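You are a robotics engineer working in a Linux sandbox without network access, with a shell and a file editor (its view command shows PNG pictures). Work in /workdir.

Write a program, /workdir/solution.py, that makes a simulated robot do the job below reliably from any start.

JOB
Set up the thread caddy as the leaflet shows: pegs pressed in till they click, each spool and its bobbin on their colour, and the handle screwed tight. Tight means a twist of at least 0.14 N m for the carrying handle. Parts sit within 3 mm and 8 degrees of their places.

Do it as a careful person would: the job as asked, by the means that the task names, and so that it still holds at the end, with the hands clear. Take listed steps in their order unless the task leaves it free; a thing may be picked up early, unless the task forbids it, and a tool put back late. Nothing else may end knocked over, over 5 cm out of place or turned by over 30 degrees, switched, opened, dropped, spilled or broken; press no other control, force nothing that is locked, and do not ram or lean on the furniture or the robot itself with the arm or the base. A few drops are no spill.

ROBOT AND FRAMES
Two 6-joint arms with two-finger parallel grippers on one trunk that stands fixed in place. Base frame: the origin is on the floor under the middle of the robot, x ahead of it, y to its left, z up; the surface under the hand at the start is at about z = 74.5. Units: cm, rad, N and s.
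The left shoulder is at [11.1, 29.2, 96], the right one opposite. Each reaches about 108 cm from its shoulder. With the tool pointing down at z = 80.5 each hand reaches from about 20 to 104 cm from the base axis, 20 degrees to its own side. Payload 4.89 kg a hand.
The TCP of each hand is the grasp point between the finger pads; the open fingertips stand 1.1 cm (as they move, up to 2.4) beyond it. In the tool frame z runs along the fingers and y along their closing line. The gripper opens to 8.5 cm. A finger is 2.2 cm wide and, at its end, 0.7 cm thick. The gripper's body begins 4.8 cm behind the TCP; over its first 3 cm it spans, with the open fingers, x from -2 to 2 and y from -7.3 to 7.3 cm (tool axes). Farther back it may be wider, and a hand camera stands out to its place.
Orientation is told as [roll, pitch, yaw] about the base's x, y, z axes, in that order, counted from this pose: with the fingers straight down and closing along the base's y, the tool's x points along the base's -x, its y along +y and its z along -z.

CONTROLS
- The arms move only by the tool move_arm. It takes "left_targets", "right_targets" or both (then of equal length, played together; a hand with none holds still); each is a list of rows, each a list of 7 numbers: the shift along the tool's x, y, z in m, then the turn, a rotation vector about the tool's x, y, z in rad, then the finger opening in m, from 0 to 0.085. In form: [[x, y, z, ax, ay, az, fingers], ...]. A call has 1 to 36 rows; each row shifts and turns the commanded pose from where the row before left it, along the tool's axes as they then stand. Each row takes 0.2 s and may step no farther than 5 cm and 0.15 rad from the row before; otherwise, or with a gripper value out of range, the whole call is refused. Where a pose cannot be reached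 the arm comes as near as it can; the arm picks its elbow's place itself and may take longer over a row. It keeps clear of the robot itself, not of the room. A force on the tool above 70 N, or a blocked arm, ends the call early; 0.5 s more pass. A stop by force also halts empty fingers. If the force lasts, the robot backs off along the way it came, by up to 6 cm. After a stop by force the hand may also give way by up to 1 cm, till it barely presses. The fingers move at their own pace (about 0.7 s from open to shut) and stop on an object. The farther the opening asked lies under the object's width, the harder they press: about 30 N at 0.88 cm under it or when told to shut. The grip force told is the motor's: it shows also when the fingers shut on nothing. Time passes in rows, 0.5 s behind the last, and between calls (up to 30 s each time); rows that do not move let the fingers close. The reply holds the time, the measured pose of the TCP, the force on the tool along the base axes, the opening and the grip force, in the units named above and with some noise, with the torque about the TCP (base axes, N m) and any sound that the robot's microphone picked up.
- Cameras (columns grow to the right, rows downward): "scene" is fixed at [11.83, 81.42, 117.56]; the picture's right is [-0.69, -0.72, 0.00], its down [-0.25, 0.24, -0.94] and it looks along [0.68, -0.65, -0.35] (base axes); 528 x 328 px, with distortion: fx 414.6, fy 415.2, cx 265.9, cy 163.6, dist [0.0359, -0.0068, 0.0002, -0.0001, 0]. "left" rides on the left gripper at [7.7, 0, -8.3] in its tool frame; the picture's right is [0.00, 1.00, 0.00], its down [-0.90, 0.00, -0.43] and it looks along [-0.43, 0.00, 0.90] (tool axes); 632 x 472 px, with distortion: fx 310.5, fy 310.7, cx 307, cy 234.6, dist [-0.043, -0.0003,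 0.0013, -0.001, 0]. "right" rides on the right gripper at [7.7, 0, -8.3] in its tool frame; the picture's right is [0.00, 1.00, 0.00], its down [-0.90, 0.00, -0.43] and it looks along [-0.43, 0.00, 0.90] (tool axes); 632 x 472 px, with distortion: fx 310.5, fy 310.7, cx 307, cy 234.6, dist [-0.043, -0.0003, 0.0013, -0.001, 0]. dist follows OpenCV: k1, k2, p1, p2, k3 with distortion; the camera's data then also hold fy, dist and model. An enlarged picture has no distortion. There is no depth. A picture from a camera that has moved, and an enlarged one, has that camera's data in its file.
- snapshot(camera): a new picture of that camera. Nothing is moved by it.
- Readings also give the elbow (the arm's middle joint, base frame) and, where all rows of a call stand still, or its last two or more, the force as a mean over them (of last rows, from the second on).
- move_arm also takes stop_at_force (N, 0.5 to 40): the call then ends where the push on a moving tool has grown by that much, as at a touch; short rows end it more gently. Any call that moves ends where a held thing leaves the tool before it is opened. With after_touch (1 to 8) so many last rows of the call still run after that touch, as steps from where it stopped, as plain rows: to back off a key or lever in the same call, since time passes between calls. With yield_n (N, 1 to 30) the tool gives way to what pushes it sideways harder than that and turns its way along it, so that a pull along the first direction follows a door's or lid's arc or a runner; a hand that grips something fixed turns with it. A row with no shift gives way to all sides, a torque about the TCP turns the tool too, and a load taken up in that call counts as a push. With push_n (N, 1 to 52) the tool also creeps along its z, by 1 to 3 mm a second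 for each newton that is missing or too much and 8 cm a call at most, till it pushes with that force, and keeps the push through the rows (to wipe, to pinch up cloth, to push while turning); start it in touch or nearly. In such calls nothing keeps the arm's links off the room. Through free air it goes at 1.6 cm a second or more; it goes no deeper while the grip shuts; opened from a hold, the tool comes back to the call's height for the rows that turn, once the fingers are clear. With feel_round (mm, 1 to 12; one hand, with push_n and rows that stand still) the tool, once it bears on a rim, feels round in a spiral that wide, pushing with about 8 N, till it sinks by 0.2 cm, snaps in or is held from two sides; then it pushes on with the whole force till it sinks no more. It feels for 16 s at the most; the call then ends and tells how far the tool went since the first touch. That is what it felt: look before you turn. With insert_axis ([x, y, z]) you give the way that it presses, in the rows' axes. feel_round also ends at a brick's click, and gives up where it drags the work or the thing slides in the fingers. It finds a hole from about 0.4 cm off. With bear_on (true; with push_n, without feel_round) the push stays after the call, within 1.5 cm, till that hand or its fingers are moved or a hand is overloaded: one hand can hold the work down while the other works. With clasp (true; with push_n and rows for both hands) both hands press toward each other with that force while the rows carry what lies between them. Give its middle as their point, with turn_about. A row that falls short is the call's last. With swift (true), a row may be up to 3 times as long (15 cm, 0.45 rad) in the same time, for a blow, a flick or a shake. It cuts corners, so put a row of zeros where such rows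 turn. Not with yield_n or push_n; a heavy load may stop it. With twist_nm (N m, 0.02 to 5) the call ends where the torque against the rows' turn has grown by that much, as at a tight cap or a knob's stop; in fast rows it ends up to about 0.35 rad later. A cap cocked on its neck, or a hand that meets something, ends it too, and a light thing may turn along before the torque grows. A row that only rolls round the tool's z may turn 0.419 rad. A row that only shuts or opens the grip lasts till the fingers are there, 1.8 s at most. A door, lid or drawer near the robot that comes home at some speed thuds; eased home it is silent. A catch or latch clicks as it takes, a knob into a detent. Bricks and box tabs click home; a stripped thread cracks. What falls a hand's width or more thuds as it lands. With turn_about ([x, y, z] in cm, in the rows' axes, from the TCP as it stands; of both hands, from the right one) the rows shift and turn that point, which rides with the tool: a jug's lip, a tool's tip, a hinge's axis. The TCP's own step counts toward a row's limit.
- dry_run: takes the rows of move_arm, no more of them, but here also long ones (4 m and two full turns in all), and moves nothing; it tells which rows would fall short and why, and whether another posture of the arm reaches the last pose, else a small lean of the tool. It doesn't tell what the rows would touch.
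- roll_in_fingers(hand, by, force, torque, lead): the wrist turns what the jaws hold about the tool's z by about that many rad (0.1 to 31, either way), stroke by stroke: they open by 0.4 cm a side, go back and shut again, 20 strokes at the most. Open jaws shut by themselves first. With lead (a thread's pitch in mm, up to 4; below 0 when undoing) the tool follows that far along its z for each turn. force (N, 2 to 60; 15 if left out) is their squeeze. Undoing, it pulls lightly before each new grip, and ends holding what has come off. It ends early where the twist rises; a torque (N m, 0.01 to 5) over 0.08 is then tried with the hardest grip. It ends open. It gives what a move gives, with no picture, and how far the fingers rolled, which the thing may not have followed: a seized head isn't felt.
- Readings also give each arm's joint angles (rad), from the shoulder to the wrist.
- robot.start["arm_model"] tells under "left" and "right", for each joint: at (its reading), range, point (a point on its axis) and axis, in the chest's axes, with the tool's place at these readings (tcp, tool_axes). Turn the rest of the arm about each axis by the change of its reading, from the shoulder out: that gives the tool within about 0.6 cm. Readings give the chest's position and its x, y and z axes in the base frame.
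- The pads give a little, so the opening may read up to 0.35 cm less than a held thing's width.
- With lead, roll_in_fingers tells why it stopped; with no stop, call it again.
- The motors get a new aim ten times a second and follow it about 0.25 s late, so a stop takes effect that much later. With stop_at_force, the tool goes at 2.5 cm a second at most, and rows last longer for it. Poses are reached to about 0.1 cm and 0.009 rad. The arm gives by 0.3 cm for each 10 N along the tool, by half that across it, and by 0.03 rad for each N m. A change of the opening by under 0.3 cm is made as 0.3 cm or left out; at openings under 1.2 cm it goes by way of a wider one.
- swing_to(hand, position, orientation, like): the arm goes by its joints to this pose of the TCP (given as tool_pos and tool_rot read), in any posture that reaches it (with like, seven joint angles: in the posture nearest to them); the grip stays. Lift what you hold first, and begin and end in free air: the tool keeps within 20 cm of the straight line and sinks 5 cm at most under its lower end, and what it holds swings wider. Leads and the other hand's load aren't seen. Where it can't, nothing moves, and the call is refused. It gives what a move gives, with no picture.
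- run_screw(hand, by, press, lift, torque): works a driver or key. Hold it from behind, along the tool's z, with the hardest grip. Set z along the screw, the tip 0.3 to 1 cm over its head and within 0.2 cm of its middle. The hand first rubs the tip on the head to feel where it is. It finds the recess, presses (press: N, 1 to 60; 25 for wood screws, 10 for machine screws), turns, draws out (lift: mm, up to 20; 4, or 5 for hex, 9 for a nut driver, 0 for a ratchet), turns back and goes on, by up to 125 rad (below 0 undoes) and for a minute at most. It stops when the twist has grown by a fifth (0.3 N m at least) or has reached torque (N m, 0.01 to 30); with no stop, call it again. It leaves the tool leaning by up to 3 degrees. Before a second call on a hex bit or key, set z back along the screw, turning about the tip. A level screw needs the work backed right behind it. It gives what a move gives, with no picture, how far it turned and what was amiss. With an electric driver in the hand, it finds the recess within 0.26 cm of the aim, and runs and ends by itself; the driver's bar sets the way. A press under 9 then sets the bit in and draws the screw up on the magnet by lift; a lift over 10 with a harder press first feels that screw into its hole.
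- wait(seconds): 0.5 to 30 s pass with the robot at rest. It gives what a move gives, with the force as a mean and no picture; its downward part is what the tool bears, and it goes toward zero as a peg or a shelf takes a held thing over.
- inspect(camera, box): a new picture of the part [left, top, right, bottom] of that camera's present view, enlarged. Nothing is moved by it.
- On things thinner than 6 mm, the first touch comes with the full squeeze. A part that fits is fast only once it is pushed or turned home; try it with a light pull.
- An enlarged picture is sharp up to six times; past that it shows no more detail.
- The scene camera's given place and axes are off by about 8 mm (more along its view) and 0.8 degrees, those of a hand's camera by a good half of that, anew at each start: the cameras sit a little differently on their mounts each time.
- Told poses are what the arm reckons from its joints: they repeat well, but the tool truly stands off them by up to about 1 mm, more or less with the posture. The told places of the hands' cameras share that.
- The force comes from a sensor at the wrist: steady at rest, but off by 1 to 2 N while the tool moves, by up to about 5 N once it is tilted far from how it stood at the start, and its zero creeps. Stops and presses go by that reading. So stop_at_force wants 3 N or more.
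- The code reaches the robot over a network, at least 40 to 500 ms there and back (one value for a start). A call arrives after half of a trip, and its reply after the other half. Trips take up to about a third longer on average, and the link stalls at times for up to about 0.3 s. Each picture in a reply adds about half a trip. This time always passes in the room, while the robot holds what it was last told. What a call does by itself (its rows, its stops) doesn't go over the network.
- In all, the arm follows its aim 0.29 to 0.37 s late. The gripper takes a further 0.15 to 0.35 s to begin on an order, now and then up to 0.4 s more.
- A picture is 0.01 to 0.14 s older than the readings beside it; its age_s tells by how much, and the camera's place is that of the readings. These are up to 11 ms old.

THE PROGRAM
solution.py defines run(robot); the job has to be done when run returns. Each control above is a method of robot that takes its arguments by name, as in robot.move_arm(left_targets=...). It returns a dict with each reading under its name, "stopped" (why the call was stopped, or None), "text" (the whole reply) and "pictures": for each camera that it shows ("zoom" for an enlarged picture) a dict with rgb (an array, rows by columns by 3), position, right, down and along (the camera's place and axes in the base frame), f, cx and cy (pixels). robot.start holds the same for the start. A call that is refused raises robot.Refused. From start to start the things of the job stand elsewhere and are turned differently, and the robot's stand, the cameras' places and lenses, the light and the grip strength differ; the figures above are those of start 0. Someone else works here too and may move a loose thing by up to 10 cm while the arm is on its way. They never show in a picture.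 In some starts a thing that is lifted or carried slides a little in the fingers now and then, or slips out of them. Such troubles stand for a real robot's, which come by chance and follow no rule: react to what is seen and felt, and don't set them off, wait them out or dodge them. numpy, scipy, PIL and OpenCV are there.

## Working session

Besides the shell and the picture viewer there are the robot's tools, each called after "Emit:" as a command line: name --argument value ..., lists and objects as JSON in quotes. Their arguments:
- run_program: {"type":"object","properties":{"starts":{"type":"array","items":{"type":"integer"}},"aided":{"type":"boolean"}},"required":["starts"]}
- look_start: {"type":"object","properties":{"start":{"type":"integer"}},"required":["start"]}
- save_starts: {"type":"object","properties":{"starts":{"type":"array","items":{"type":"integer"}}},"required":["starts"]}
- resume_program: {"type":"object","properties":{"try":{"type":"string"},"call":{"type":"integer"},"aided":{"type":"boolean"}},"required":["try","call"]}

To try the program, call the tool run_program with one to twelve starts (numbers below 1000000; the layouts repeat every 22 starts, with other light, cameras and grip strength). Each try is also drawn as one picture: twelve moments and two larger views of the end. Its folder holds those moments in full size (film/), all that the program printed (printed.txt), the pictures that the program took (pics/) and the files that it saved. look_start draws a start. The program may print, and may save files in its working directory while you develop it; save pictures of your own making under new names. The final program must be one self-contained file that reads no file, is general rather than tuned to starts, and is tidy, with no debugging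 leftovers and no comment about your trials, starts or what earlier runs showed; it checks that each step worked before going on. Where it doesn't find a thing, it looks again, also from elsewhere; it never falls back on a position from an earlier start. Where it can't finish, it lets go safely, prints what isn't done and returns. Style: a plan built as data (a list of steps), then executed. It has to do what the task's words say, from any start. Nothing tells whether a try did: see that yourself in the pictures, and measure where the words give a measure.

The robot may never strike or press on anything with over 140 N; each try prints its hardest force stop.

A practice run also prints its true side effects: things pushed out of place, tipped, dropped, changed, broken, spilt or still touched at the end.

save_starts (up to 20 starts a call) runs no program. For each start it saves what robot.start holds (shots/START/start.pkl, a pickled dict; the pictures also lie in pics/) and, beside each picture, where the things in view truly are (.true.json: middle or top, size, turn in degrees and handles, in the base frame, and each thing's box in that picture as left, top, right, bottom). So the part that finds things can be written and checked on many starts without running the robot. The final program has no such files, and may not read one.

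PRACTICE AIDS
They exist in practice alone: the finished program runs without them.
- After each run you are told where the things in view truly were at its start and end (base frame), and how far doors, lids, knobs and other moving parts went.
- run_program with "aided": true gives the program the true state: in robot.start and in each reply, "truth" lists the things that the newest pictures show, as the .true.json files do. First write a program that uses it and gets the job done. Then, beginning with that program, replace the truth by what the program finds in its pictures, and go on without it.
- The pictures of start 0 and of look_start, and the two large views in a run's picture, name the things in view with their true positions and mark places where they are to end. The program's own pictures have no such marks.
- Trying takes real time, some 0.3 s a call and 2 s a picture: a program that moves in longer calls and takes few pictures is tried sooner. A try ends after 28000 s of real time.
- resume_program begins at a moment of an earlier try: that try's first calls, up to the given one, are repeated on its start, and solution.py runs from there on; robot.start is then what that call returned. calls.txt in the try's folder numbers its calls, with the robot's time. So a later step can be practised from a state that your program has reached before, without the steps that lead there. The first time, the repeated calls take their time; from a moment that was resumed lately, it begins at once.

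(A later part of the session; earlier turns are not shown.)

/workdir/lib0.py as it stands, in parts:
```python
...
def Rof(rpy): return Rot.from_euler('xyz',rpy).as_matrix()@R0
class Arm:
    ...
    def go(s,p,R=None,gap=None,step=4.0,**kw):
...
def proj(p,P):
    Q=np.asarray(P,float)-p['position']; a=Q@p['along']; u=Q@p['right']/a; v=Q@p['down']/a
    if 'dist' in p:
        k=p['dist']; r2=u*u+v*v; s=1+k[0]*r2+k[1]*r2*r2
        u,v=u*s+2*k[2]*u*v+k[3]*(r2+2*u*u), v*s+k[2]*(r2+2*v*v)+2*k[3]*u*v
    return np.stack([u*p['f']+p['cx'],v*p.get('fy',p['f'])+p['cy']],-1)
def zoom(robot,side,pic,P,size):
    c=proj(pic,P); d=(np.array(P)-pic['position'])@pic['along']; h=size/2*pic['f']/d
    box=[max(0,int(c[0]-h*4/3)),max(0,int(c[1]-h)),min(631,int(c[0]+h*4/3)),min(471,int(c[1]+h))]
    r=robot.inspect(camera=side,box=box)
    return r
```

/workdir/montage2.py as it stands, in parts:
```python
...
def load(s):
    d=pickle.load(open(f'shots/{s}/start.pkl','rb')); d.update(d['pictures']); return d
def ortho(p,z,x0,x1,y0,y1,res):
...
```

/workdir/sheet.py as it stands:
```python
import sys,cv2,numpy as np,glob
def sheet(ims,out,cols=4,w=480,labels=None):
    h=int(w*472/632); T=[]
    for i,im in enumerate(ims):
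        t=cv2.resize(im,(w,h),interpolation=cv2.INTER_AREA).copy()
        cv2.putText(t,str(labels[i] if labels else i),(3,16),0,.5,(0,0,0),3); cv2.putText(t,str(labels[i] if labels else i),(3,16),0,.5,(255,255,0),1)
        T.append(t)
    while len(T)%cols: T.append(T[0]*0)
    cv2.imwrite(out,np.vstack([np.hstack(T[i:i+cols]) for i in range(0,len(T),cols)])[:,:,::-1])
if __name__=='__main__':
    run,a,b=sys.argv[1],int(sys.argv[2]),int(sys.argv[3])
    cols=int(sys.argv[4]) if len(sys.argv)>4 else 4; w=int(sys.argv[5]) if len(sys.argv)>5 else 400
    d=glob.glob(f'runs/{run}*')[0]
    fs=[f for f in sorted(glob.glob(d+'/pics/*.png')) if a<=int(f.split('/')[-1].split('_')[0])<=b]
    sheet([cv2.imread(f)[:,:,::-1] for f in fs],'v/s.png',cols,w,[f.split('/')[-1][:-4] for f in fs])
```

Emit:
run_program --starts '[0]'

```text
start 0: the program ran to its end; ended at 128 s after 80 calls; force stops 0; side effects: none; picture: runs/007_start0/film.png
truly, at the start (base frame, cm): red spool middle [65.6, 53.8, 77.4], turned -105.0 degrees; red bobbin middle [59.4, -19.9, 75.1], turned -117.0 degrees; yellow spool middle [60.0, 54.2, 77.4], turned 124.0 degrees; yellow bobbin middle [62.2, -12.4, 75.8], turned 118.0 degrees; green spool middle [71.4, 51.2, 77.4], turned 126.0 degrees; green bobbin middle [81.9, -25.2, 75.8], turned -22.0 degrees; blue spool middle [75.4, 31.3, 77.4], turned -14.0 degrees; blue bobbin middle [66.3, -24.1, 75.8], turned -115.0 degrees; purple spool middle [68.2, 31.7, 77.4], turned 20.0 degrees; purple bobbin middle [75.6, -11.8, 75.8], turned 33.0 degrees; pincushion middle [87.6, 50.7, 77.2], turned 143.0 degrees; thimble middle [89.6, -7.6, 76.4], turned -127.0 degrees; tape measure middle [87.4, -15.2, 76.3], turned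 137.0 degrees; spool peg middle [62.6, 20.5, 79.4], turned -85.0 degrees; spool peg middle [63.0, 16.0, 79.4], turned -85.0 degrees; spool peg middle [63.3, 11.5, 79.4], turned -85.0 degrees
truly, at the end (base frame, cm): red spool middle [65.6, 53.8, 77.4], turned -105.0 degrees; red bobbin middle [59.4, -19.9, 75.1], turned -117.0 degrees; yellow spool middle [60.0, 54.2, 77.4], turned 124.0 degrees; yellow bobbin middle [62.2, -12.4, 75.8], turned 118.0 degrees; green spool middle [71.4, 51.2, 77.4], turned 126.0 degrees; green bobbin middle [81.9, -25.2, 75.8], turned -22.0 degrees; blue spool middle [75.4, 31.3, 77.4], turned -14.0 degrees; blue bobbin middle [66.3, -24.1, 75.8], turned -115.0 degrees; purple spool middle [68.2, 31.7, 77.4], turned 20.0 degrees; purple bobbin middle [75.6, -11.8, 75.8], turned 33.0 degrees; pincushion middle [87.6, 50.7, 77.2], turned 143.0 degrees; thimble middle [89.6, -7.6, 76.4], turned -127.0 degrees; tape measure middle [87.4, -15.2, 76.3], turned 137.0 degrees; spool peg middle [62.6, 20.5, 79.4], turned -85.0 degrees; spool peg middle [63.0, 16.0, 79.4], turned -85.0 degrees; spool peg middle [63.3, 11.5, 79.4], turned -85.0 degrees
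[78, 12, 97] [0, 0.3, 0.08] ([72.22, 7.71, 99.24], [-0.002, 0.215, 0.058]) [72.19, 7.68, 99.26] [-0.002, 0.216, 0.058]
[80, 12, 92] [0, 0, 0.08] ([74.57, 7.69, 94.51], [-0.002, -0.079, 0.058]) [74.59, 7.68, 94.46] [-0.002, -0.082, 0.058]
[78, 14, 92] [0, 0, 0.9] ([72.62, 9.71, 94.28], [-0.059, -0.054, 0.879]) [72.62, 9.71, 94.27] [-0.057, -0.054, 0.878]
[78, 10, 92] [0, 0, -0.8] ([72.52, 5.73, 94.23], [0.062, -0.051, -0.822]) [72.52, 5.75, 94.22] [0.063, -0.051, -0.82]
[76, 12, 92] [0, 0, 1.5] ([70.62, 7.78, 94.1], [-0.079, -0.012, 1.478]) [70.62, 7.78, 94.14] [-0.079, -0.012, 1.478]
[76, 12, 92] [0, 0, -1.4] ([70.59, 7.78, 94.14], [0.084, -0.009, -1.42]) [70.59, 7.79, 94.15] [0.084, -0.009, -1.42]
[70, 12, 90] [0, -0.4, 0.08] ([64.79, 7.91, 91.65], [-0.005, -0.478, 0.065]) [64.79, 7.9, 91.64] [-0.004, -0.478, 0.063]
[78, 18, 92] [-0.4, 0, 0.08] ([72.14, 13.3, 94.13], [-0.368, -0.114, 0.07]) [72.06, 13.26, 94.13] [-0.37, -0.112, 0.068]
[78, 6, 92] [0.4, 0, 0.08] ([71.93, 1.22, 93.64], [0.433, -0.115, 0.068]) [71.93, 1.22, 93.61] [0.433, -0.113, 0.068]
[82, 12, 86] [0, 0, 0.08] ([76.67, 7.34, 88.38], [0.031, -0.112, 0.065]) [76.64, 7.38, 88.37] [0.031, -0.113, 0.063]
[78, 12, 97] [0, 0.3, 0.08] ([78.0, 12.01, 97.04], [0.002, 0.3, 0.08]) [78.0, 12.03, 97.02] [0.0, 0.3, 0.08]
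[80, 12, 92] [0, 0, 0.08] ([79.96, 11.98, 92.05], [-0.003, 0.0, 0.08]) [79.95, 11.98, 92.01] [-0.002, -0.002, 0.08]
[78, 14, 92] [0, 0, 0.9] ([77.99, 14.02, 92.05], [-0.003, -0.002, 0.899]) [77.98, 14.01, 92.05] [-0.002, -0.001, 0.898]
[78, 10, 92] [0, 0, -0.8] ([77.99, 9.97, 92.06], [-0.002, 0.0, -0.797]) [77.99, 9.97, 92.06] [-0.002, 0.0, -0.797]
[76, 12, 92] [0, 0, 1.5] ([75.97, 12.0, 92.03], [-0.004, -0.002, 1.498]) [75.97, 11.99, 92.03] [-0.002, -0.002, 1.498]
[76, 12, 92] [0, 0, -1.4] ([75.98, 11.99, 92.03], [0.0, -0.002, -1.4]) [75.98, 11.98, 92.02] [0.0, -0.002, -1.4]
[70, 12, 90] [0, -0.4, 0.08] ([69.97, 12.05, 90.09], [0.002, -0.402, 0.082]) [69.98, 12.05, 90.08] [0.003, -0.4, 0.08]
[78, 18, 92] [-0.4, 0, 0.08] ([77.93, 18.06, 92.0], [-0.398, 0.0, 0.084]) [77.93, 18.06, 92.0] [-0.398, -0.002, 0.084]
[78, 6, 92] [0.4, 0, 0.08] ([77.99, 5.96, 92.08], [0.396, -0.002, 0.086]) [78.0, 5.98, 92.08] [0.396, -0.002, 0.086]
[82, 12, 86] [0, 0, 0.08] ([81.96, 12.01, 86.08], [-0.003, -0.003, 0.082]) [81.96, 12.0, 86.07] [-0.002, -0.003, 0.08]
99.47515654563904
```

```bash
cd /workdir; cat runs/007*/printed.txt
```

```text
[78, 12, 97] [0, 0.3, 0.08] ([72.22, 7.71, 99.24], [-0.002, 0.215, 0.058]) [72.19, 7.68, 99.26] [-0.002, 0.216, 0.058]
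[80, 12, 92] [0, 0, 0.08] ([74.57, 7.69, 94.51], [-0.002, -0.079, 0.058]) [74.59, 7.68, 94.46] [-0.002, -0.082, 0.058]
[78, 14, 92] [0, 0, 0.9] ([72.62, 9.71, 94.28], [-0.059, -0.054, 0.879]) [72.62, 9.71, 94.27] [-0.057, -0.054, 0.878]
[78, 10, 92] [0, 0, -0.8] ([72.52, 5.73, 94.23], [0.062, -0.051, -0.822]) [72.52, 5.75, 94.22] [0.063, -0.051, -0.82]
[76, 12, 92] [0, 0, 1.5] ([70.62, 7.78, 94.1], [-0.079, -0.012, 1.478]) [70.62, 7.78, 94.14] [-0.079, -0.012, 1.478]
[76, 12, 92] [0, 0, -1.4] ([70.59, 7.78, 94.14], [0.084, -0.009, -1.42]) [70.59, 7.79, 94.15] [0.084, -0.009, -1.42]
[70, 12, 90] [0, -0.4, 0.08] ([64.79, 7.91, 91.65], [-0.005, -0.478, 0.065]) [64.79, 7.9, 91.64] [-0.004, -0.478, 0.063]
[78, 18, 92] [-0.4, 0, 0.08] ([72.14, 13.3, 94.13], [-0.368, -0.114, 0.07]) [72.06, 13.26, 94.13] [-0.37, -0.112, 0.068]
[78, 6, 92] [0.4, 0, 0.08] ([71.93, 1.22, 93.64], [0.433, -0.115, 0.068]) [71.93, 1.22, 93.61] [0.433, -0.113, 0.068]
[82, 12, 86] [0, 0, 0.08] ([76.67, 7.34, 88.38], [0.031, -0.112, 0.065]) [76.64, 7.38, 88.37] [0.031, -0.113, 0.063]
[78, 12, 97] [0, 0.3, 0.08] ([78.0, 12.01, 97.04], [0.002, 0.3, 0.08]) [78.0, 12.03, 97.02] [0.0, 0.3, 0.08]
[80, 12, 92] [0, 0, 0.08] ([79.96, 11.98, 92.05], [-0.003, 0.0, 0.08]) [79.95, 11.98, 92.01] [-0.002, -0.002, 0.08]
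[78, 14, 92] [0, 0, 0.9] ([77.99, 14.02, 92.05], [-0.003, -0.002, 0.899]) [77.98, 14.01, 92.05] [-0.002, -0.001, 0.898]
[78, 10, 92] [0, 0, -0.8] ([77.99, 9.97, 92.06], [-0.002, 0.0, -0.797]) [77.99, 9.97, 92.06] [-0.002, 0.0, -0.797]
[76, 12, 92] [0, 0, 1.5] ([75.97, 12.0, 92.03], [-0.004, -0.002, 1.498]) [75.97, 11.99, 92.03] [-0.002, -0.002, 1.498]
[76, 12, 92] [0, 0, -1.4] ([75.98, 11.99, 92.03], [0.0, -0.002, -1.4]) [75.98, 11.98, 92.02] [0.0, -0.002, -1.4]
[70, 12, 90] [0, -0.4, 0.08] ([69.97, 12.05, 90.09], [0.002, -0.402, 0.082]) [69.98, 12.05, 90.08] [0.003, -0.4, 0.08]
[78, 18, 92] [-0.4, 0, 0.08] ([77.93, 18.06, 92.0], [-0.398, 0.0, 0.084]) [77.93, 18.06, 92.0] [-0.398, -0.002, 0.084]
[78, 6, 92] [0.4, 0, 0.08] ([77.99, 5.96, 92.08], [0.396, -0.002, 0.086]) [78.0, 5.98, 92.08] [0.396, -0.002, 0.086]
[82, 12, 86] [0, 0, 0.08] ([81.96, 12.01, 86.08], [-0.003, -0.003, 0.082]) [81.96, 12.0, 86.07] [-0.002, -0.003, 0.08]
99.47515654563904
```

```bash
cd /workdir; cat > hg.py <<'E'
import pickle,numpy as np,cv2
from lib0 import proj
L=[l for l in pickle.load(open('runs/007_start0/log.pkl','rb')) if l[0]=='hand']
T=[]
for k,(_,p,R,pic,gap) in enumerate(L):
    ax=1 if k in(0,1,2,5) else 0
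    big=k>=4
    res=0.03 if not big else 0.06
    us=np.arange(-10,10,res)*(1) if not big else np.arange(-20,20,res); zs=np.arange(-14,4,res) if not big else np.arange(-32,4,res)
    if ax==0 and not big: us=us+3
    U,Z=np.meshgrid(us,zs)
    P=p+U[...,None]*R[:,ax]+Z[...,None]*R[:,2]
    uv=proj(pic,P).astype('f4')
    im=cv2.remap(pic['rgb'],uv[...,0],uv[...,1],cv2.INTER_CUBIC)
    im=(255*(im/255.)**0.55).astype('u1')
    st=2 if not big else 4
    for u in range(-20,20,st):
        i=int((u-us[0])/res)
        if 0<=i<im.shape[1]: im[:,i]=im[:,i]*.6+np.array([100,0,0]); cv2.putText(im,str(u),(i+2,12),0,.4,(255,0,0))
    for z in range(-32,4,st):
        i=int((z-zs[0])/res)
        if 0<=i<im.shape[0]: im[i]=im[i]*.6+np.array([100,0,0]); cv2.putText(im,str(z),(2,i-2),0,.4,(255,0,0))
    T.append(im[:600,:666]); print(gap)
cv2.imwrite('v/s.png',np.vstack([np.hstack(T[:3]),np.hstack(T[3:])])[:,:,::-1])
E
python3 hg.py
```

```text
8.51
4.0
1.52
1.52
1.52
1.52
```

View /workdir/v/s.png

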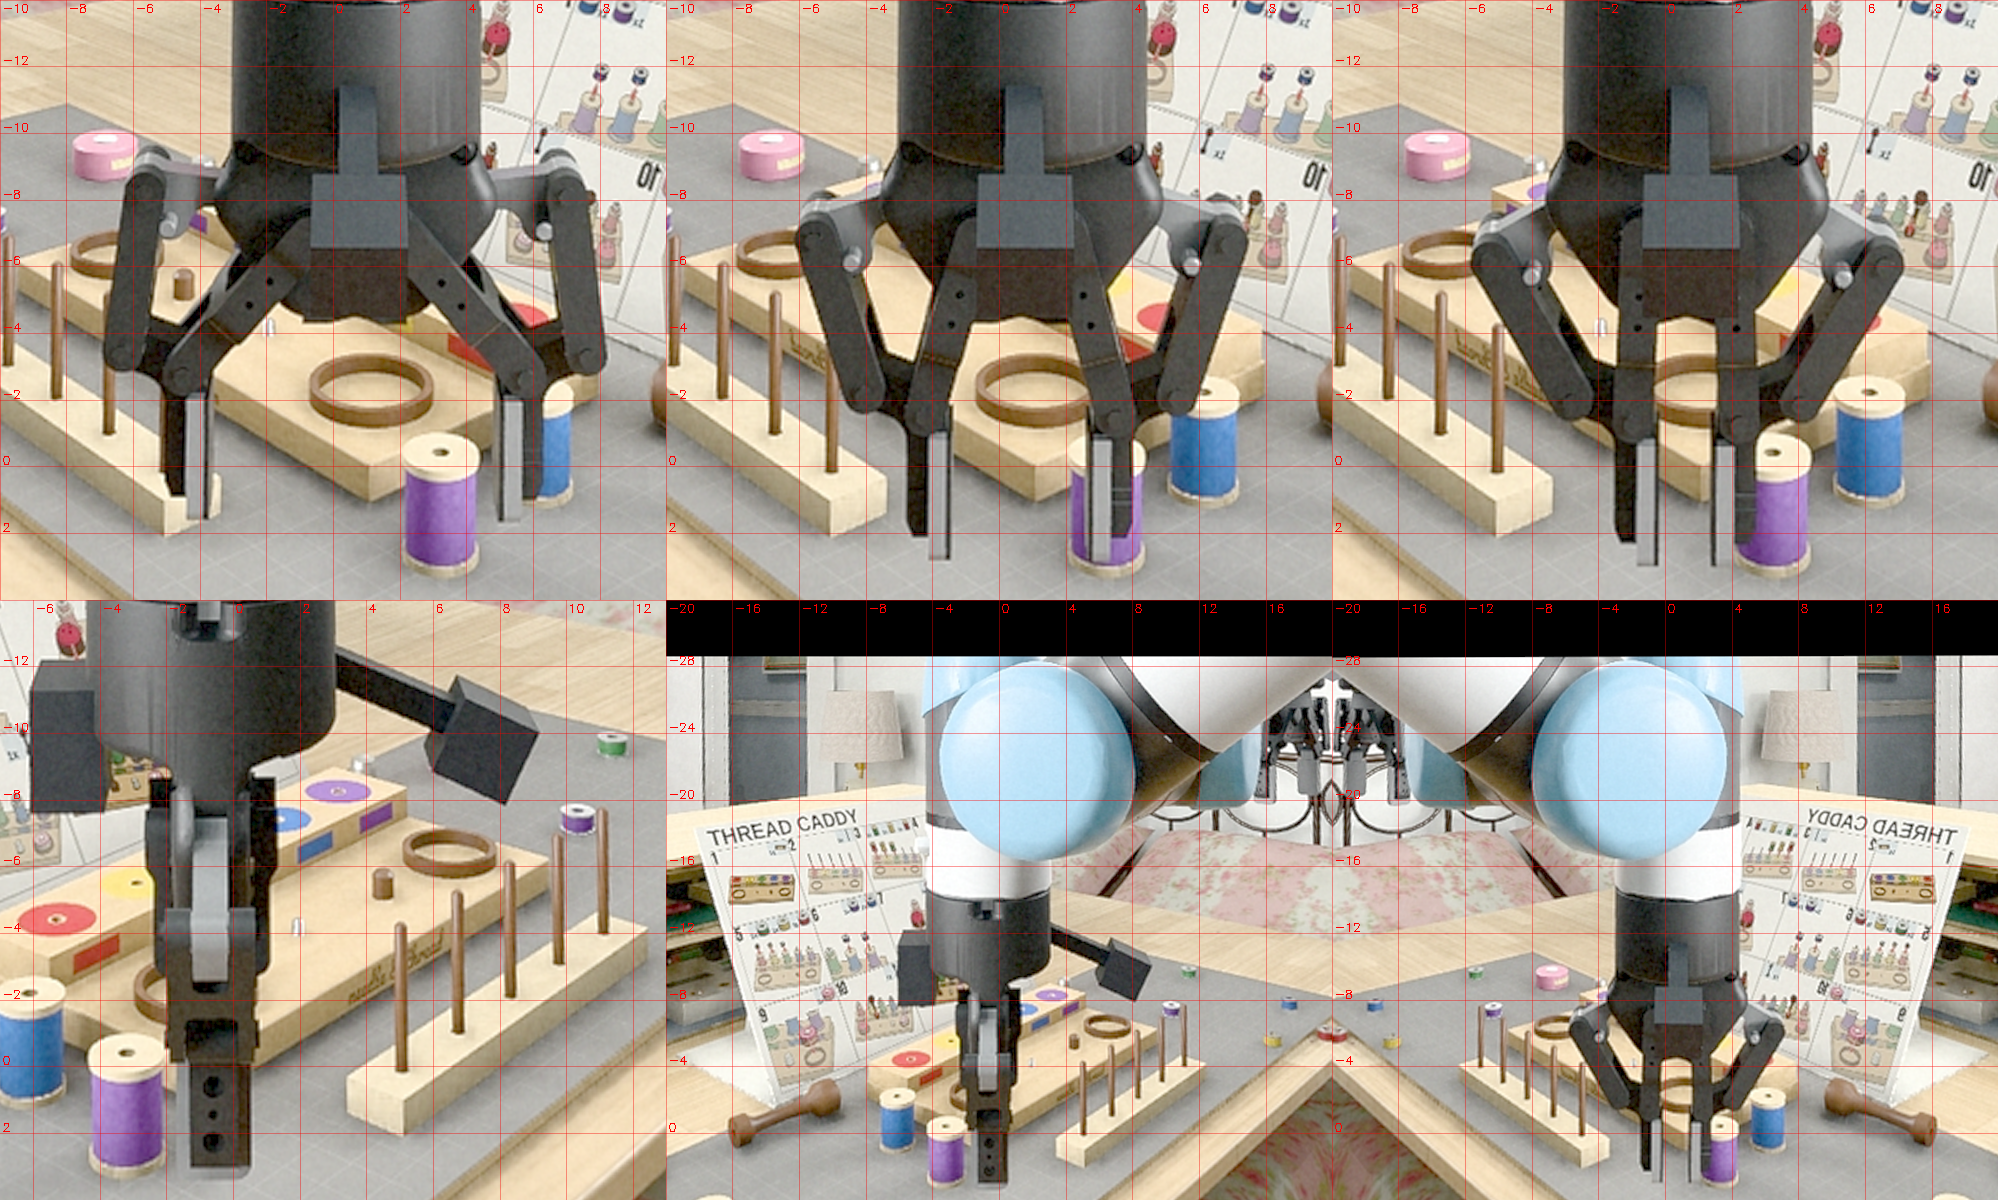

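```bash
cd /workdir
mkdir -p src; cat > cal1.py <<'E'
import pickle,numpy as np,cv2
from scipy.optimize import least_squares
from scipy.spatial.transform import Rotation as Rot
from scipy.ndimage import map_coordinates
from lib0 import proj
LOG=pickle.load(open('runs/007_start0/log.pkl','rb'))
def corr(pic,m):
    R=np.array([pic['right'],pic['down'],pic['along']]).T
    u,s,v=np.linalg.svd(R); R=u@v
    q=dict(pic); q['position']=pic['position']+R@m[:3]; R=R@Rot.from_rotvec(m[3:6]).as_matrix()
    q['right'],q['down'],q['along']=R.T
    if len(m)>6:
        q['f']=pic['f']*(1+m[6]); q['fy']=pic['fy']*(1+m[6])
    return q
def Rz(a): return Rot.from_rotvec([0,0,a]).as_matrix()
def pts(c,g,th):
    return np.concatenate([np.stack([g[1]*np.cos(th),k*g[0]+g[1]*np.sin(th),0*th],1) for k in range(-2,3)])@Rz(c[3]).T+c[:3]
th=np.linspace(0,2*np.pi,40,endpoint=False)
def search(img,uv,n,w):
    s=np.arange(-w,w+.01,.5)
    P=uv[:,None]+s[None,:,None]*n[:,None]
    pr=cv2.remap(img,P[...,0].astype('f4'),P[...,1].astype('f4'),cv2.INTER_LINEAR)
    g=np.linalg.norm(pr[:,2:]-pr[:,:-2],axis=2); i=np.clip(g.argmax(1),1,g.shape[1]-2); r=np.arange(len(g))
    a,b,c=g[r,i-1],g[r,i],g[r,i+1]; d=np.clip(.5*(a-c)/np.minimum(a-2*b+c,-1e-6),-1,1)
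    dark=pr.max(2).min(1)<70
    ok=(b>6)&~dark&(uv[:,0]>5)&(uv[:,0]<626)&(uv[:,1]>5)&(uv[:,1]<466)
    return uv+(s[1:-1][i]+.5*d)[:,None]*n,ok
for side in('right','left'):
  for nf in (6,7):
    V=[l[3] for l in LOG if l[0]==side]
    x=np.r_[84,13.3,78.7,0.08,5.5,1.9,np.zeros(nf)]
    for w in(14,10,6,4,3,2,2):
        obs=[]
        for p in V:
            q=corr(p,x[6:]); uv=proj(q,pts(x[:4],x[4:6],th)); t=proj(q,pts(x[:4],x[4:6],th+.01))-uv
            n=t[:,::-1]*[1,-1]; n/=np.linalg.norm(n,axis=1)[:,None]
            e,ok=search(cv2.GaussianBlur(p['rgb'].astype('f4'),(0,0),.8),uv,n,w); obs.append((e,n,ok))
        def res(x,sp=False):
            o=[((proj(corr(p,x[6:]),pts(x[:4],x[4:6],th))-e)*n).sum(1)[ok] for p,(e,n,ok) in zip(V,obs)]
            return o if sp else np.concatenate(o)
        x=least_squares(res,x,loss='cauchy',f_scale=w/4).x
    print(side,x.round(4)); print([ (len(r),round(float(np.median(abs(r))),2)) for r in res(x,True)])
    if nf==6: pickle.dump(x,open(f'cal_{side}.pkl','wb'))
E
python3 cal1.py
```

```text
right [ 8.26119e+01  1.31398e+01  7.90346e+01  8.80000e-02  5.79670e+00
  1.98830e+00 -3.69400e-01  1.12100e-01 -3.18300e-01 -7.60000e-03
  1.04000e-02  3.00000e-04]
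[(162, 0.13), (200, 0.08), (200, 0.13), (200, 0.09), (187, 0.13), (159, 0.16), (200, 0.17), (186, 0.19), (200, 0.28), (184, 0.12)]
right [ 8.26117e+01  1.31393e+01  7.90345e+01  8.80000e-02  5.79660e+00
  1.98830e+00 -3.70000e-01  1.10500e-01 -3.26000e-01 -7.60000e-03
  1.04000e-02  3.00000e-04  3.00000e-04]
[(162, 0.13), (200, 0.08), (200, 0.13), (200, 0.09), (187, 0.13), (159, 0.15), (200, 0.16), (186, 0.19), (200, 0.28), (184, 0.12)]
left [ 8.25747e+01  1.30923e+01  7.90794e+01  8.51000e-02  5.78680e+00
  1.98070e+00  4.85200e-01 -2.07800e-01 -3.60700e-01 -2.20000e-03
 -5.80000e-03  2.00000e-04]
[(183, 0.15), (200, 0.1), (200, 0.25), (200, 0.1), (200, 0.09), (187, 0.14), (200, 0.18), (200, 0.12), (194, 0.1), (200, 0.28)]
left [ 8.25700e+01  1.30919e+01  7.90752e+01  8.52000e-02  5.78270e+00
  1.97910e+00  4.83500e-01 -2.19100e-01 -3.86900e-01 -2.60000e-03
 -5.70000e-03  1.00000e-04  2.10000e-03]
[(183, 0.16), (200, 0.09), (200, 0.26), (200, 0.09), (200, 0.1), (187, 0.12), (200, 0.17), (200, 0.11), (194, 0.1), (200, 0.27)]
```

```bash
cd /workdir; cat > meas.py <<'E'
import pickle,numpy as np,cv2
from scipy.spatial.transform import Rotation as Rot
from lib0 import proj
def corr(pic,m):
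    R=np.array([pic['right'],pic['down'],pic['along']]).T
    u,s,v=np.linalg.svd(R); R=u@v
    q=dict(pic); q['position']=pic['position']+R@m[:3]; R=R@Rot.from_rotvec(m[3:6]).as_matrix()
    q['right'],q['down'],q['along']=R.T
    return q
def Rz(a): return Rot.from_rotvec([0,0,a]).as_matrix()
X={s:pickle.load(open(f'cal_{s}.pkl','rb')) for s in('left','right')}
LOG=pickle.load(open('runs/007_start0/log.pkl','rb'))
V={s:[corr(l[3],X[s][6:]) for l in LOG if l[0]==s] for s in X}
L6=pickle.load(open('runs/006_start0/log.pkl','rb'))
V6=[corr(l[2],X['left' if i<4 else 'right'][6:]) for i,l in enumerate(L6)]
O=np.array([82.6,13.12,75.2]); RC=Rz(0.0868)
def plane(p,o,a,b,ar,br,res,st=2):
    A=np.arange(ar[0],ar[1],res*np.sign(ar[1]-ar[0])); B=np.arange(br[0],br[1],res*np.sign(br[1]-br[0]))
    U,W=np.meshgrid(A,B); P=(np.array(o)+U[...,None]*np.array(a)+W[...,None]*np.array(b))@RC.T+O
    uv=proj(p,P).astype('f4'); im=cv2.remap(p['rgb'],uv[...,0],uv[...,1],cv2.INTER_CUBIC)
    if st:
      for u in np.arange(-80,80,st):
        i=int(round((u-A[0])/(A[1]-A[0])))
        if 0<=i<im.shape[1]: im[:,i]=im[:,i]*.7+np.array([0,70,70]); cv2.putText(im,f'{u:g}',(i+2,12),0,.4,(255,0,0))
        i=int(round((u-B[0])/(B[1]-B[0])))
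        if 0<=i<im.shape[0]: im[i]=im[i]*.7+np.array([0,70,70]); cv2.putText(im,f'{u:g}',(2,i-2),0,.4,(255,0,0))
    return im
if __name__=='__main__':
    T=[plane(p,[0,0,z],[0,1,0],[1,0,0],(18,-18),(9,-23),.04) for p,z in((V['right'][0],3.85),(V['right'][0],1.8))]
    cv2.imwrite('v/s.png',np.hstack(T)[:,:,::-1])
E
python3 meas.py
```

```text
(no output)
```

View /workdir/v/s.png

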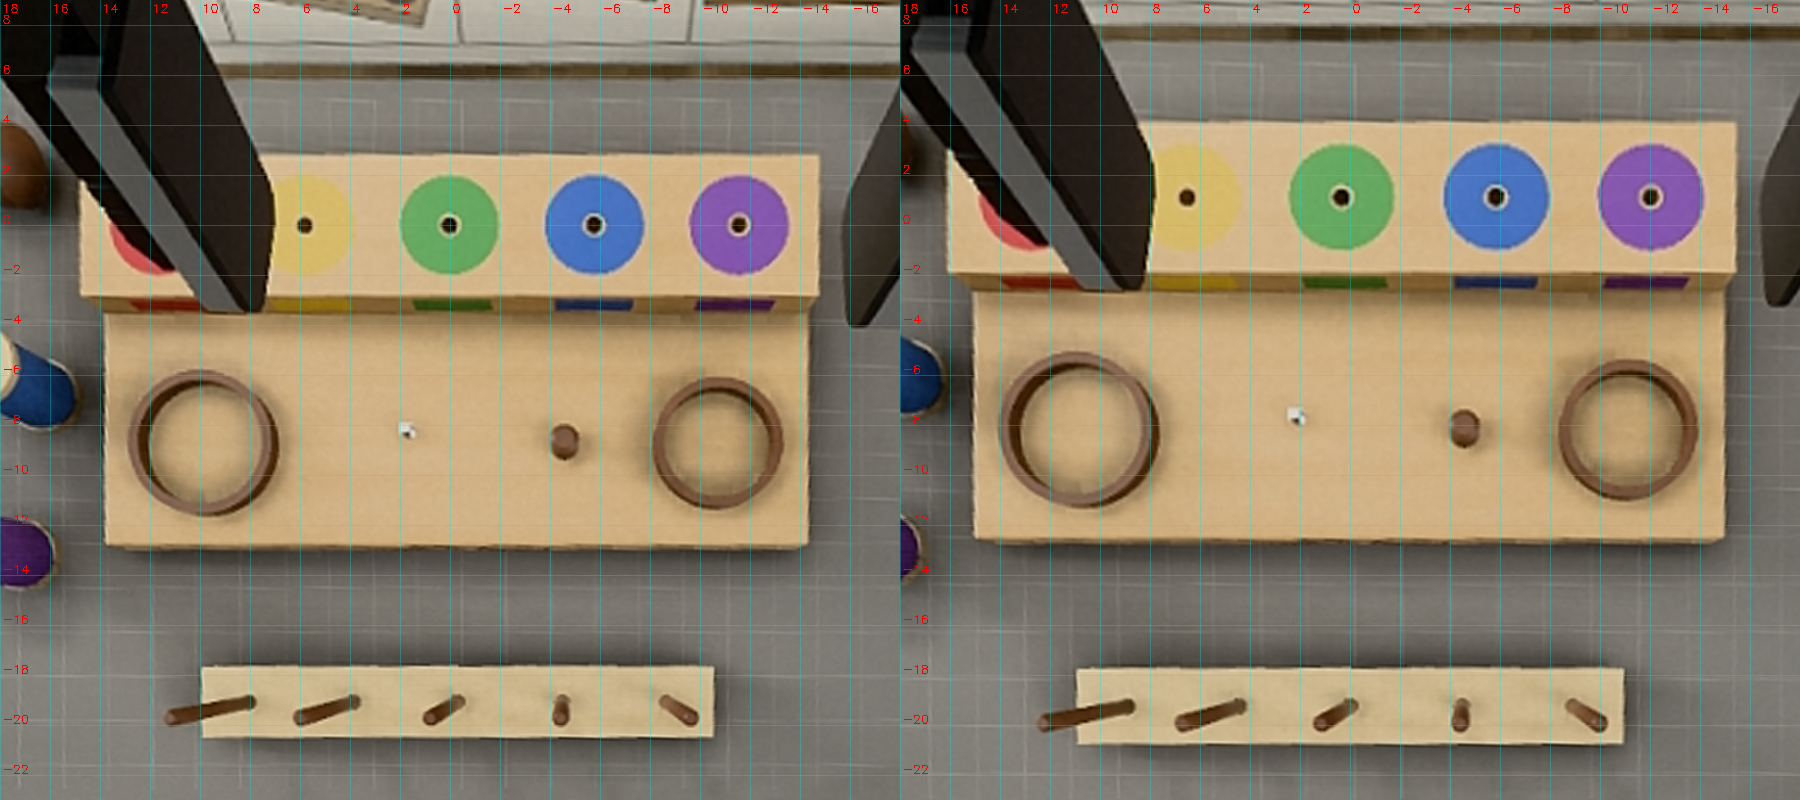

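```bash
cd /workdir; cat > tr2.py <<'E'
import json,glob,numpy as np,pickle,cv2
from lib0 import proj
from collections import defaultdict
D=defaultdict(list); T=[]
for s in range(22):
    th=json.load(open(f'shots/{s}/pics/000_scene.true.json'))['things']
    pg=np.array([t['centre'] for t in th if 'peg' in t['name']]); d=pg[0]-pg[2]; yaw=np.arctan2(d[1],d[0])-np.pi/2
    R=np.array([[np.cos(yaw),-np.sin(yaw)],[np.sin(yaw),np.cos(yaw)]]); o=pg[2,:2]+R@[19.35,0]
    for t in th: D[t['name'].split()[-1]].append((np.array(t['centre'][:2])-o)@R)
    def reach(p,b): return np.hypot(p[0]-6,p[1]-b)
    H=[o+R@[0,k*5.8] for k in(2,1,0,-1,-2)]
    print(s,o.round(1),round(np.degrees(yaw)),'L',[round(reach(h,42)) for h in H],'R',[round(reach(h,-42)) for h in H])
    dd=pickle.load(open(f'shots/{s}/start.pkl','rb'))['pictures']
    X,Y=np.meshgrid(np.arange(30,-40,-.2),np.arange(70,-60,-.2),indexing='ij')
    P=np.concatenate([np.stack([X,Y],-1)@R.T+o,np.full(X.shape+(1,),75.2)],-1)
    ims=[]
    for c in('left','right'):
        uv=proj(dd[c],P).astype('f4'); Q=P-dd[c]['position']; uv[(Q@dd[c]['along'])<.55*np.linalg.norm(Q,axis=-1)]=-9
        ims.append(cv2.remap(dd[c]['rgb'],uv[...,0],uv[...,1],cv2.INTER_LINEAR))
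    im=np.where((Y>14)[...,None],ims[0],ims[1]); T.append(im)
for k,v in D.items(): print(k,np.min(v,0).round(1),np.max(v,0).round(1))
A=np.array(T).astype('f4'); A[A.max(-1)<50]=np.nan
m=np.nan_to_num(np.nanmedian(A,0)).astype('u1'); m=cv2.resize(m,None,fx=2,fy=2)
for y in range(70,-60,-10): cv2.line(m,((70-y)*10,0),((70-y)*10,700),(0,255,255)); cv2.putText(m,str(y),((70-y)*10,12),0,.5,(255,0,0))
for x in range(30,-40,-10): cv2.line(m,(0,(30-x)*10),(1300,(30-x)*10),(0,255,255)); cv2.putText(m,str(x),(0,(30-x)*10),0,.5,(255,0,0))
cv2.imwrite('v/s.png',m[:,:,::-1])
E
python3 tr2.py 2>/dev/null
```

```text
0 [82.6 13. ] 4 L [78, 80, 82, 85, 87] R [101, 97, 94, 91, 89]
1 [84.2  8.8] 11 L [79, 82, 85, 88, 92] R [98, 96, 93, 91, 90]
2 [69.5  3.8] 3 L [68, 71, 74, 78, 81] R [85, 82, 78, 75, 73]
3 [87.2  3. ] 4 L [85, 87, 90, 93, 96] R [98, 95, 93, 91, 89]
4 [70.7 19.8] 13 L [63, 66, 68, 72, 75] R [96, 93, 89, 87, 84]
5 [ 69.1 -10.8] -13 L [78, 80, 82, 85, 88] R [78, 74, 70, 67, 64]
6 [ 67.8 -21.6] -15 L [83, 86, 89, 92, 95] R [72, 68, 65, 62, 60]
7 [ 80.6 -15.9] -14 L [90, 92, 94, 97, 100] R [86, 82, 79, 76, 73]
8 [ 72.2 -11.4] -12 L [80, 83, 85, 88, 91] R [80, 76, 73, 70, 67]
9 [85.7 13. ] 13 L [79, 82, 85, 88, 92] R [102, 99, 97, 95, 93]
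10 [75.4 13.1] 13 L [69, 72, 75, 79, 82] R [94, 91, 89, 86, 84]
11 [79.9 -6.5] -2 L [83, 86, 88, 92, 95] R [88, 85, 82, 79, 77]
12 [85.6 10.4] 5 L [81, 83, 86, 88, 91] R [101, 98, 95, 93, 90]
13 [ 76.6 -12. ] -4 L [83, 86, 89, 92, 96] R [83, 80, 77, 74, 72]
14 [ 84.8 -12.8] -7 L [91, 93, 96, 99, 102] R [90, 87, 84, 82, 79]
15 [87.1 -2.3] -8 L [89, 90, 92, 95, 97] R [97, 94, 90, 87, 84]
16 [74.1 11.7] 2 L [70, 72, 75, 77, 80] R [94, 90, 87, 83, 80]
17 [84.9 10.2] 13 L [79, 82, 85, 89, 92] R [99, 97, 95, 93, 91]
18 [68.6 -7.5] -4 L [74, 77, 80, 83, 87] R [78, 75, 71, 69, 66]
19 [82.8 10.3] 8 L [78, 80, 83, 86, 90] R [99, 96, 93, 91, 88]
20 [74.4  6.7] 4 L [72, 74, 77, 80, 84] R [91, 87, 84, 81, 79]
21 [68.9 19.6] 10 L [62, 64, 67, 70, 73] R [95, 91, 88, 85, 82]
spool [-25.    3.8] [-2.7 48.9]
bobbin [-25.8 -44. ] [ 7.9 -0.3]
pincushion [-2.3 20.2] [10.1 41.2]
thimble [-15.  -25.7] [ 7.5 -3.5]
measure [ -2.1 -39.1] [  6.4 -27.5]
peg [-19.4  -0. ] [-19.3   9.1]
```

View /workdir/v/s.png

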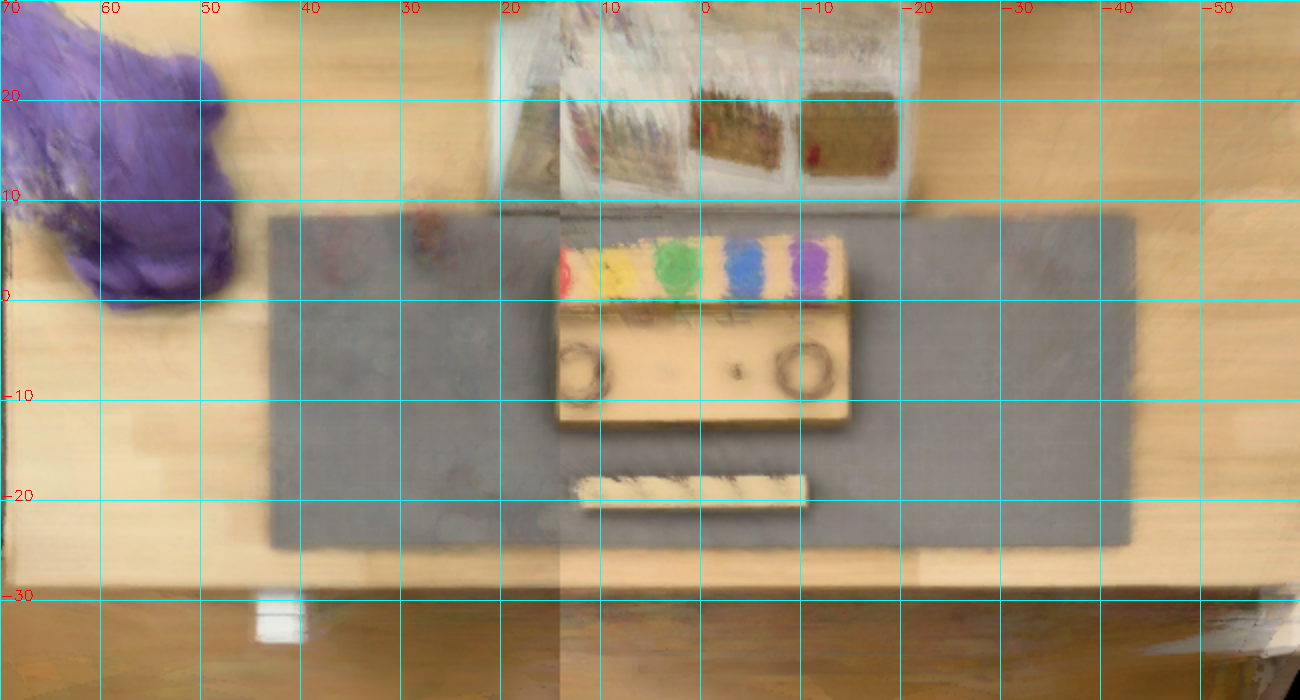

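```bash
cd /workdir
cat lib0.py > solution.py; cat >> solution.py <<'E'
def run(robot):
    L=Arm(robot,'left'); A=Arm(robot,'right')
    log=[]
    def look(arm,P,yaw,elev,dist,size,name,extra=()):
        R=Rot.from_euler('z',yaw).as_matrix()@Rof([0,-(elev-0.445),0])
        cam=np.array(P)-dist*(R@[-.43,0,.903])
        arm.cp,arm.cR=arm.p.copy(),arm.R.copy()
        p=cam-R@[7.7,0,-8.3]
        arm.go([arm.p[0],arm.p[1],max(arm.p[2],92)]); arm.go([p[0],p[1],max(p[2],92)],R); arm.go(p,R)
        pic=dict(position=arm.p+arm.R@[7.7,0,-8.3],right=arm.R@[0,1,0],down=arm.R@[-.903,0,-.43],along=arm.R@[-.43,0,.903],f=310.5,cx=307,cy=234.6)
        for n,Q,s in [(name,P,size)]+list(extra):
            log.append((n,arm.side,zoom(robot,arm.side,pic,Q,s)['pictures']['zoom']))
    for yaw,el in((0,.15),(0.3,1.0),(-1.0,.8)):
        look(L,[87.6,50.7,77.2],yaw,el,26,7,'pincushion')
        look(L,[86,33.5,76.4],yaw,el,26,9,'handle')
        look(L,[71.4,51.2,77.4],yaw,el,26,6.5,'spool')
    look(L,[86,33.5,76.4],-1.57,1.0,24,6,'handle')
    L.go([50,50,105],Rof([0,0,0]))
    for yaw,el in((0,.15),(0.0,1.0),(1.0,.8)):
        look(A,[87.4,-15.2,76.3],yaw,el,24,6,'tape')
        look(A,[89.6,-7.6,76.4],yaw,el,22,4,'thimble')
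        look(A,[75.6,-11.8,75.8],yaw,el,22,3.5,'bobbin')
    c=lambda x,y,z:[82.6+x*.9962-y*.0867,13.12+x*.0867+y*.9962,75.2+z]
    for yaw,el in((0.5,.2),(0.0,.95),(1.3,.85)):
        look(A,c(-8,0,2),yaw,el,28,8,'caddy',[('caddy',c(-8.3,10.7,2),9),('caddy',c(-8.3,-10.7,2),9),('caddy',c(-1,-12,3),8)])
    look(A,c(-19.3,0,4),.9,.95,28,11,'peg')
    look(A,c(-19.3,-9,4),-.3,.85,28,11,'peg')
    pickle.dump(log,open('log.pkl','wb'))
E
cat > src/a_geometry.py <<'E'
"""Sets up the thread caddy as its leaflet shows. Lengths are in cm, in the robot's base frame."""
import itertools
from dataclasses import dataclass, field, replace

import cv2
import numpy as np
from scipy.optimize import least_squares
from scipy.spatial.transform import Rotation

X, Y, Z = np.eye(3)
TABLE_Z = 74.5
MAT_Z = 75.2
COLOURS = ("red", "yellow", "green", "blue", "purple")


class Trouble(Exception):
    """A step did not work out."""


# ---------------------------------------------------------------- geometry

def unit(v):
    return v / np.maximum(np.linalg.norm(v, axis=-1, keepdims=True), 1e-9)


def turn(vector):
    return Rotation.from_rotvec(vector).as_matrix()


def angle_between(a, b):
    return float(np.arccos(np.clip(unit(a) @ unit(b), -1, 1)))


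def wrapped(angle):
    return (angle + np.pi) % (2 * np.pi) - np.pi


def swing(a, b):
    """The shortest rotation that takes direction a to direction b."""
    pivot = np.cross(a, b)
    return turn(unit(pivot if np.linalg.norm(pivot) > 1e-7 else X) * angle_between(a, b))


def spread(length, step, least=1):
    """Evenly spaced fractions of a length, about a step apart."""
    count = max(least, int(np.ceil(length / step)))
    return (np.arange(count) + 0.5) / count


class Lathe:
    """A solid of revolution about z.

    Its outline runs from the bottom outward and up, as (radius, height, paint of the following
    side, whether the corner shows as an edge).
    """

    CELL = 0.01

    def __init__(self, outline, at=(0, 0, 0)):
        self.corners = np.array([c[:2] for c in outline], float)
        self.paints = [c[2] for c in outline]
        self.rims = [c[3] for c in outline]
        self.at = np.array(at, float)
        cells = np.round(self.corners / self.CELL).astype(np.int32) + [0, 4]
        filled = np.zeros(tuple(cells.max(0)[::-1] + 5), np.uint8)
        cv2.fillPoly(filled, [cells], 1)
        self.filled = cv2.erode(filled, np.ones((5, 5), np.uint8)) > 0

    def contains(self, points):
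        p = points - self.at
        row = np.clip(p[..., 2] / self.CELL + 4.5, 0, self.filled.shape[0] - 1).astype(int)
        col = np.minimum(np.hypot(p[..., 0], p[..., 1]) / self.CELL + 0.5, self.filled.shape[1] - 1)
        return self.filled[row, col.astype(int)]

    def sides(self):
        for a, b, paint in zip(self.corners, np.roll(self.corners, -1, 0), self.paints):
            if max(a[0], b[0]) > 0:
                yield a, b, unit(np.array([b[1] - a[1], a[0] - b[0]])), paint

    def edges(self, eye, step):
        """Points and directions of the rims and of the contours that an eye there would see."""
        eye = eye - self.at
        points, directions = [], []
        for (r, h), shows in zip(self.corners, self.rims):
            if shows:
                a = 2 * np.pi * spread(2 * np.pi * r, step, 20)
                points.append(np.c_[r * np.cos(a), r * np.sin(a), np.full_like(a, h)])
                directions.append(np.c_[-np.sin(a), np.cos(a), 0 * a])
        for a, b, normal, _ in self.sides():
            if normal[0] < 0.1 or np.linalg.norm(b - a) < 0.2:
                continue
            cosine = (normal @ a - normal[1] * eye[2]) / (normal[0] * np.hypot(*eye[:2]) + 1e-9)
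            if abs(cosine) < 0.97:
                r, h = (a + np.outer(spread(np.linalg.norm(b - a), step), b - a)).T
                for side in (-1, 1):
                    t = np.arctan2(eye[1], eye[0]) + side * np.arccos(cosine)
                    points.append(np.c_[r * np.cos(t), r * np.sin(t), h])
                    along = unit(np.r_[(b - a)[0] * np.cos(t), (b - a)[0] * np.sin(t), (b - a)[1]])
                    directions.append(np.tile(along, (len(r), 1)))
        return np.concatenate(points) + self.at, np.concatenate(directions)

    def surface(self, step):
        """Points spread over the surface, and the paint at each."""
        points, paints = [], []
        for a, b, _, paint in self.sides():
            for r, h in a + np.outer(spread(np.linalg.norm(b - a), step), b - a):
                t = 2 * np.pi * spread(2 * np.pi * r, step, 4)
                points.append(np.c_[r * np.cos(t), r * np.sin(t), np.full_like(t, h)])
                paints += [paint] * len(t)
        return np.concatenate(points) + self.at, np.array(paints)


class Box:
    """A block between two values of each of x, y and z."""

    def __init__(self, xs, ys, zs, paint="wood"):
        self.low, self.high = np.sort(np.array([xs, ys, zs], float), 1).T
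        self.paint = paint

    def contains(self, points):
        return ((points > self.low + 0.02) & (points < self.high - 0.02)).all(-1)

    def edges(self, eye, step):
        """Points and directions of the edges of the top."""
        points, directions = [], []
        for along, across in ((0, 1), (1, 0)):
            size = self.high[along] - self.low[along]
            for limit in (self.low, self.high):
                line = np.tile(self.high, (len(spread(size, 2 * step)), 1))
                line[:, along] -= size * spread(size, 2 * step)
                line[:, across] = limit[across]
                points.append(line)
                directions.append(np.tile(np.eye(3)[along], (len(line), 1)))
        return np.concatenate(points), np.concatenate(directions)

    def surface(self, step):
        lines = [np.linspace(a, b, int(np.ceil((b - a) / step)) + 1) for a, b in zip(self.low, self.high)]
        grid = np.stack(np.meshgrid(*lines), -1).reshape(-1, 3)
        points = grid[~self.contains(grid)]
        return points, np.full(len(points), self.paint)


class Shape:
    """Solids that make up one rigid thing. A round part has its foot at the origin and its axis along z."""

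    def __init__(self, *solids):
        self.solids = solids
        self._surfaces = {}
        points = self.surface(0.5)[0]
        self.low, self.high = points.min(0) - 0.3, points.max(0) + 0.3
        if isinstance(solids[0], Lathe):
            self.radius, self.height = solids[0].corners.max(0)

    def surface(self, step):
        if step not in self._surfaces:
            points, paints = zip(*(s.surface(step) for s in self.solids))
            self._surfaces[step] = np.concatenate(points), np.concatenate(paints)
        return self._surfaces[step]

    def contains(self, points):
        inside = ((points > self.low) & (points < self.high)).all(-1)
        near = points[inside]
        inside[inside] = np.any([s.contains(near) for s in self.solids], 0)
        return inside


@dataclass
class Body:
    """A shape at a place, with its axes as the columns of a rotation."""

    shape: Shape
    place: np.ndarray
    axes: np.ndarray = field(default_factory=lambda: np.eye(3))
    colour: str = ""

    @property
    def axis(self):
        return self.axes[:, 2]

    @property
    def middle(self):
        return self.to_base((self.shape.low + self.shape.high) / 2)

    def to_base(self, points):
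        return np.asarray(points, float) @ self.axes.T + self.place

    def to_local(self, points):
        return (np.asarray(points, float) - self.place) @ self.axes

    def moved(self, shift, rotation=np.eye(3), about=None):
        about = self.middle if about is None else about
        return replace(self, place=about + rotation @ (self.place - about) + shift, axes=rotation @ self.axes)

    def points(self, step=0.25):
        return self.to_base(self.shape.surface(step)[0])

    def edges(self, eye, step):
        points, directions = zip(*(s.edges(self.to_local(eye), step) for s in self.shape.solids))
        return self.to_base(np.concatenate(points)), np.concatenate(directions) @ self.axes.T


def hidden(points, eye, bodies):
    """Which points the bodies hide from an eye."""
    covered = np.zeros(len(points), bool)
    rays, distances = unit(eye - points), np.linalg.norm(eye - points, axis=1)
    for body in bodies:
        size = np.linalg.norm(body.shape.high - body.shape.low) / 2
        to_body = body.middle - points
        nearest = (to_body * rays).sum(1)
        near = ~covered & ((to_body ** 2).sum(1) - nearest ** 2 < size ** 2) & (nearest > -size)
        if near.any():
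            steps = np.r_[0.05, 0.1, 0.17, np.arange(0.27, min(nearest[near].max() + size, distances.min()), 0.25)]
            samples = points[near, None] + steps[:, None] * rays[near, None]
            covered[near] = body.shape.contains(body.to_local(samples)).any(1)
    return covered
E
```

```text
(no output)
```

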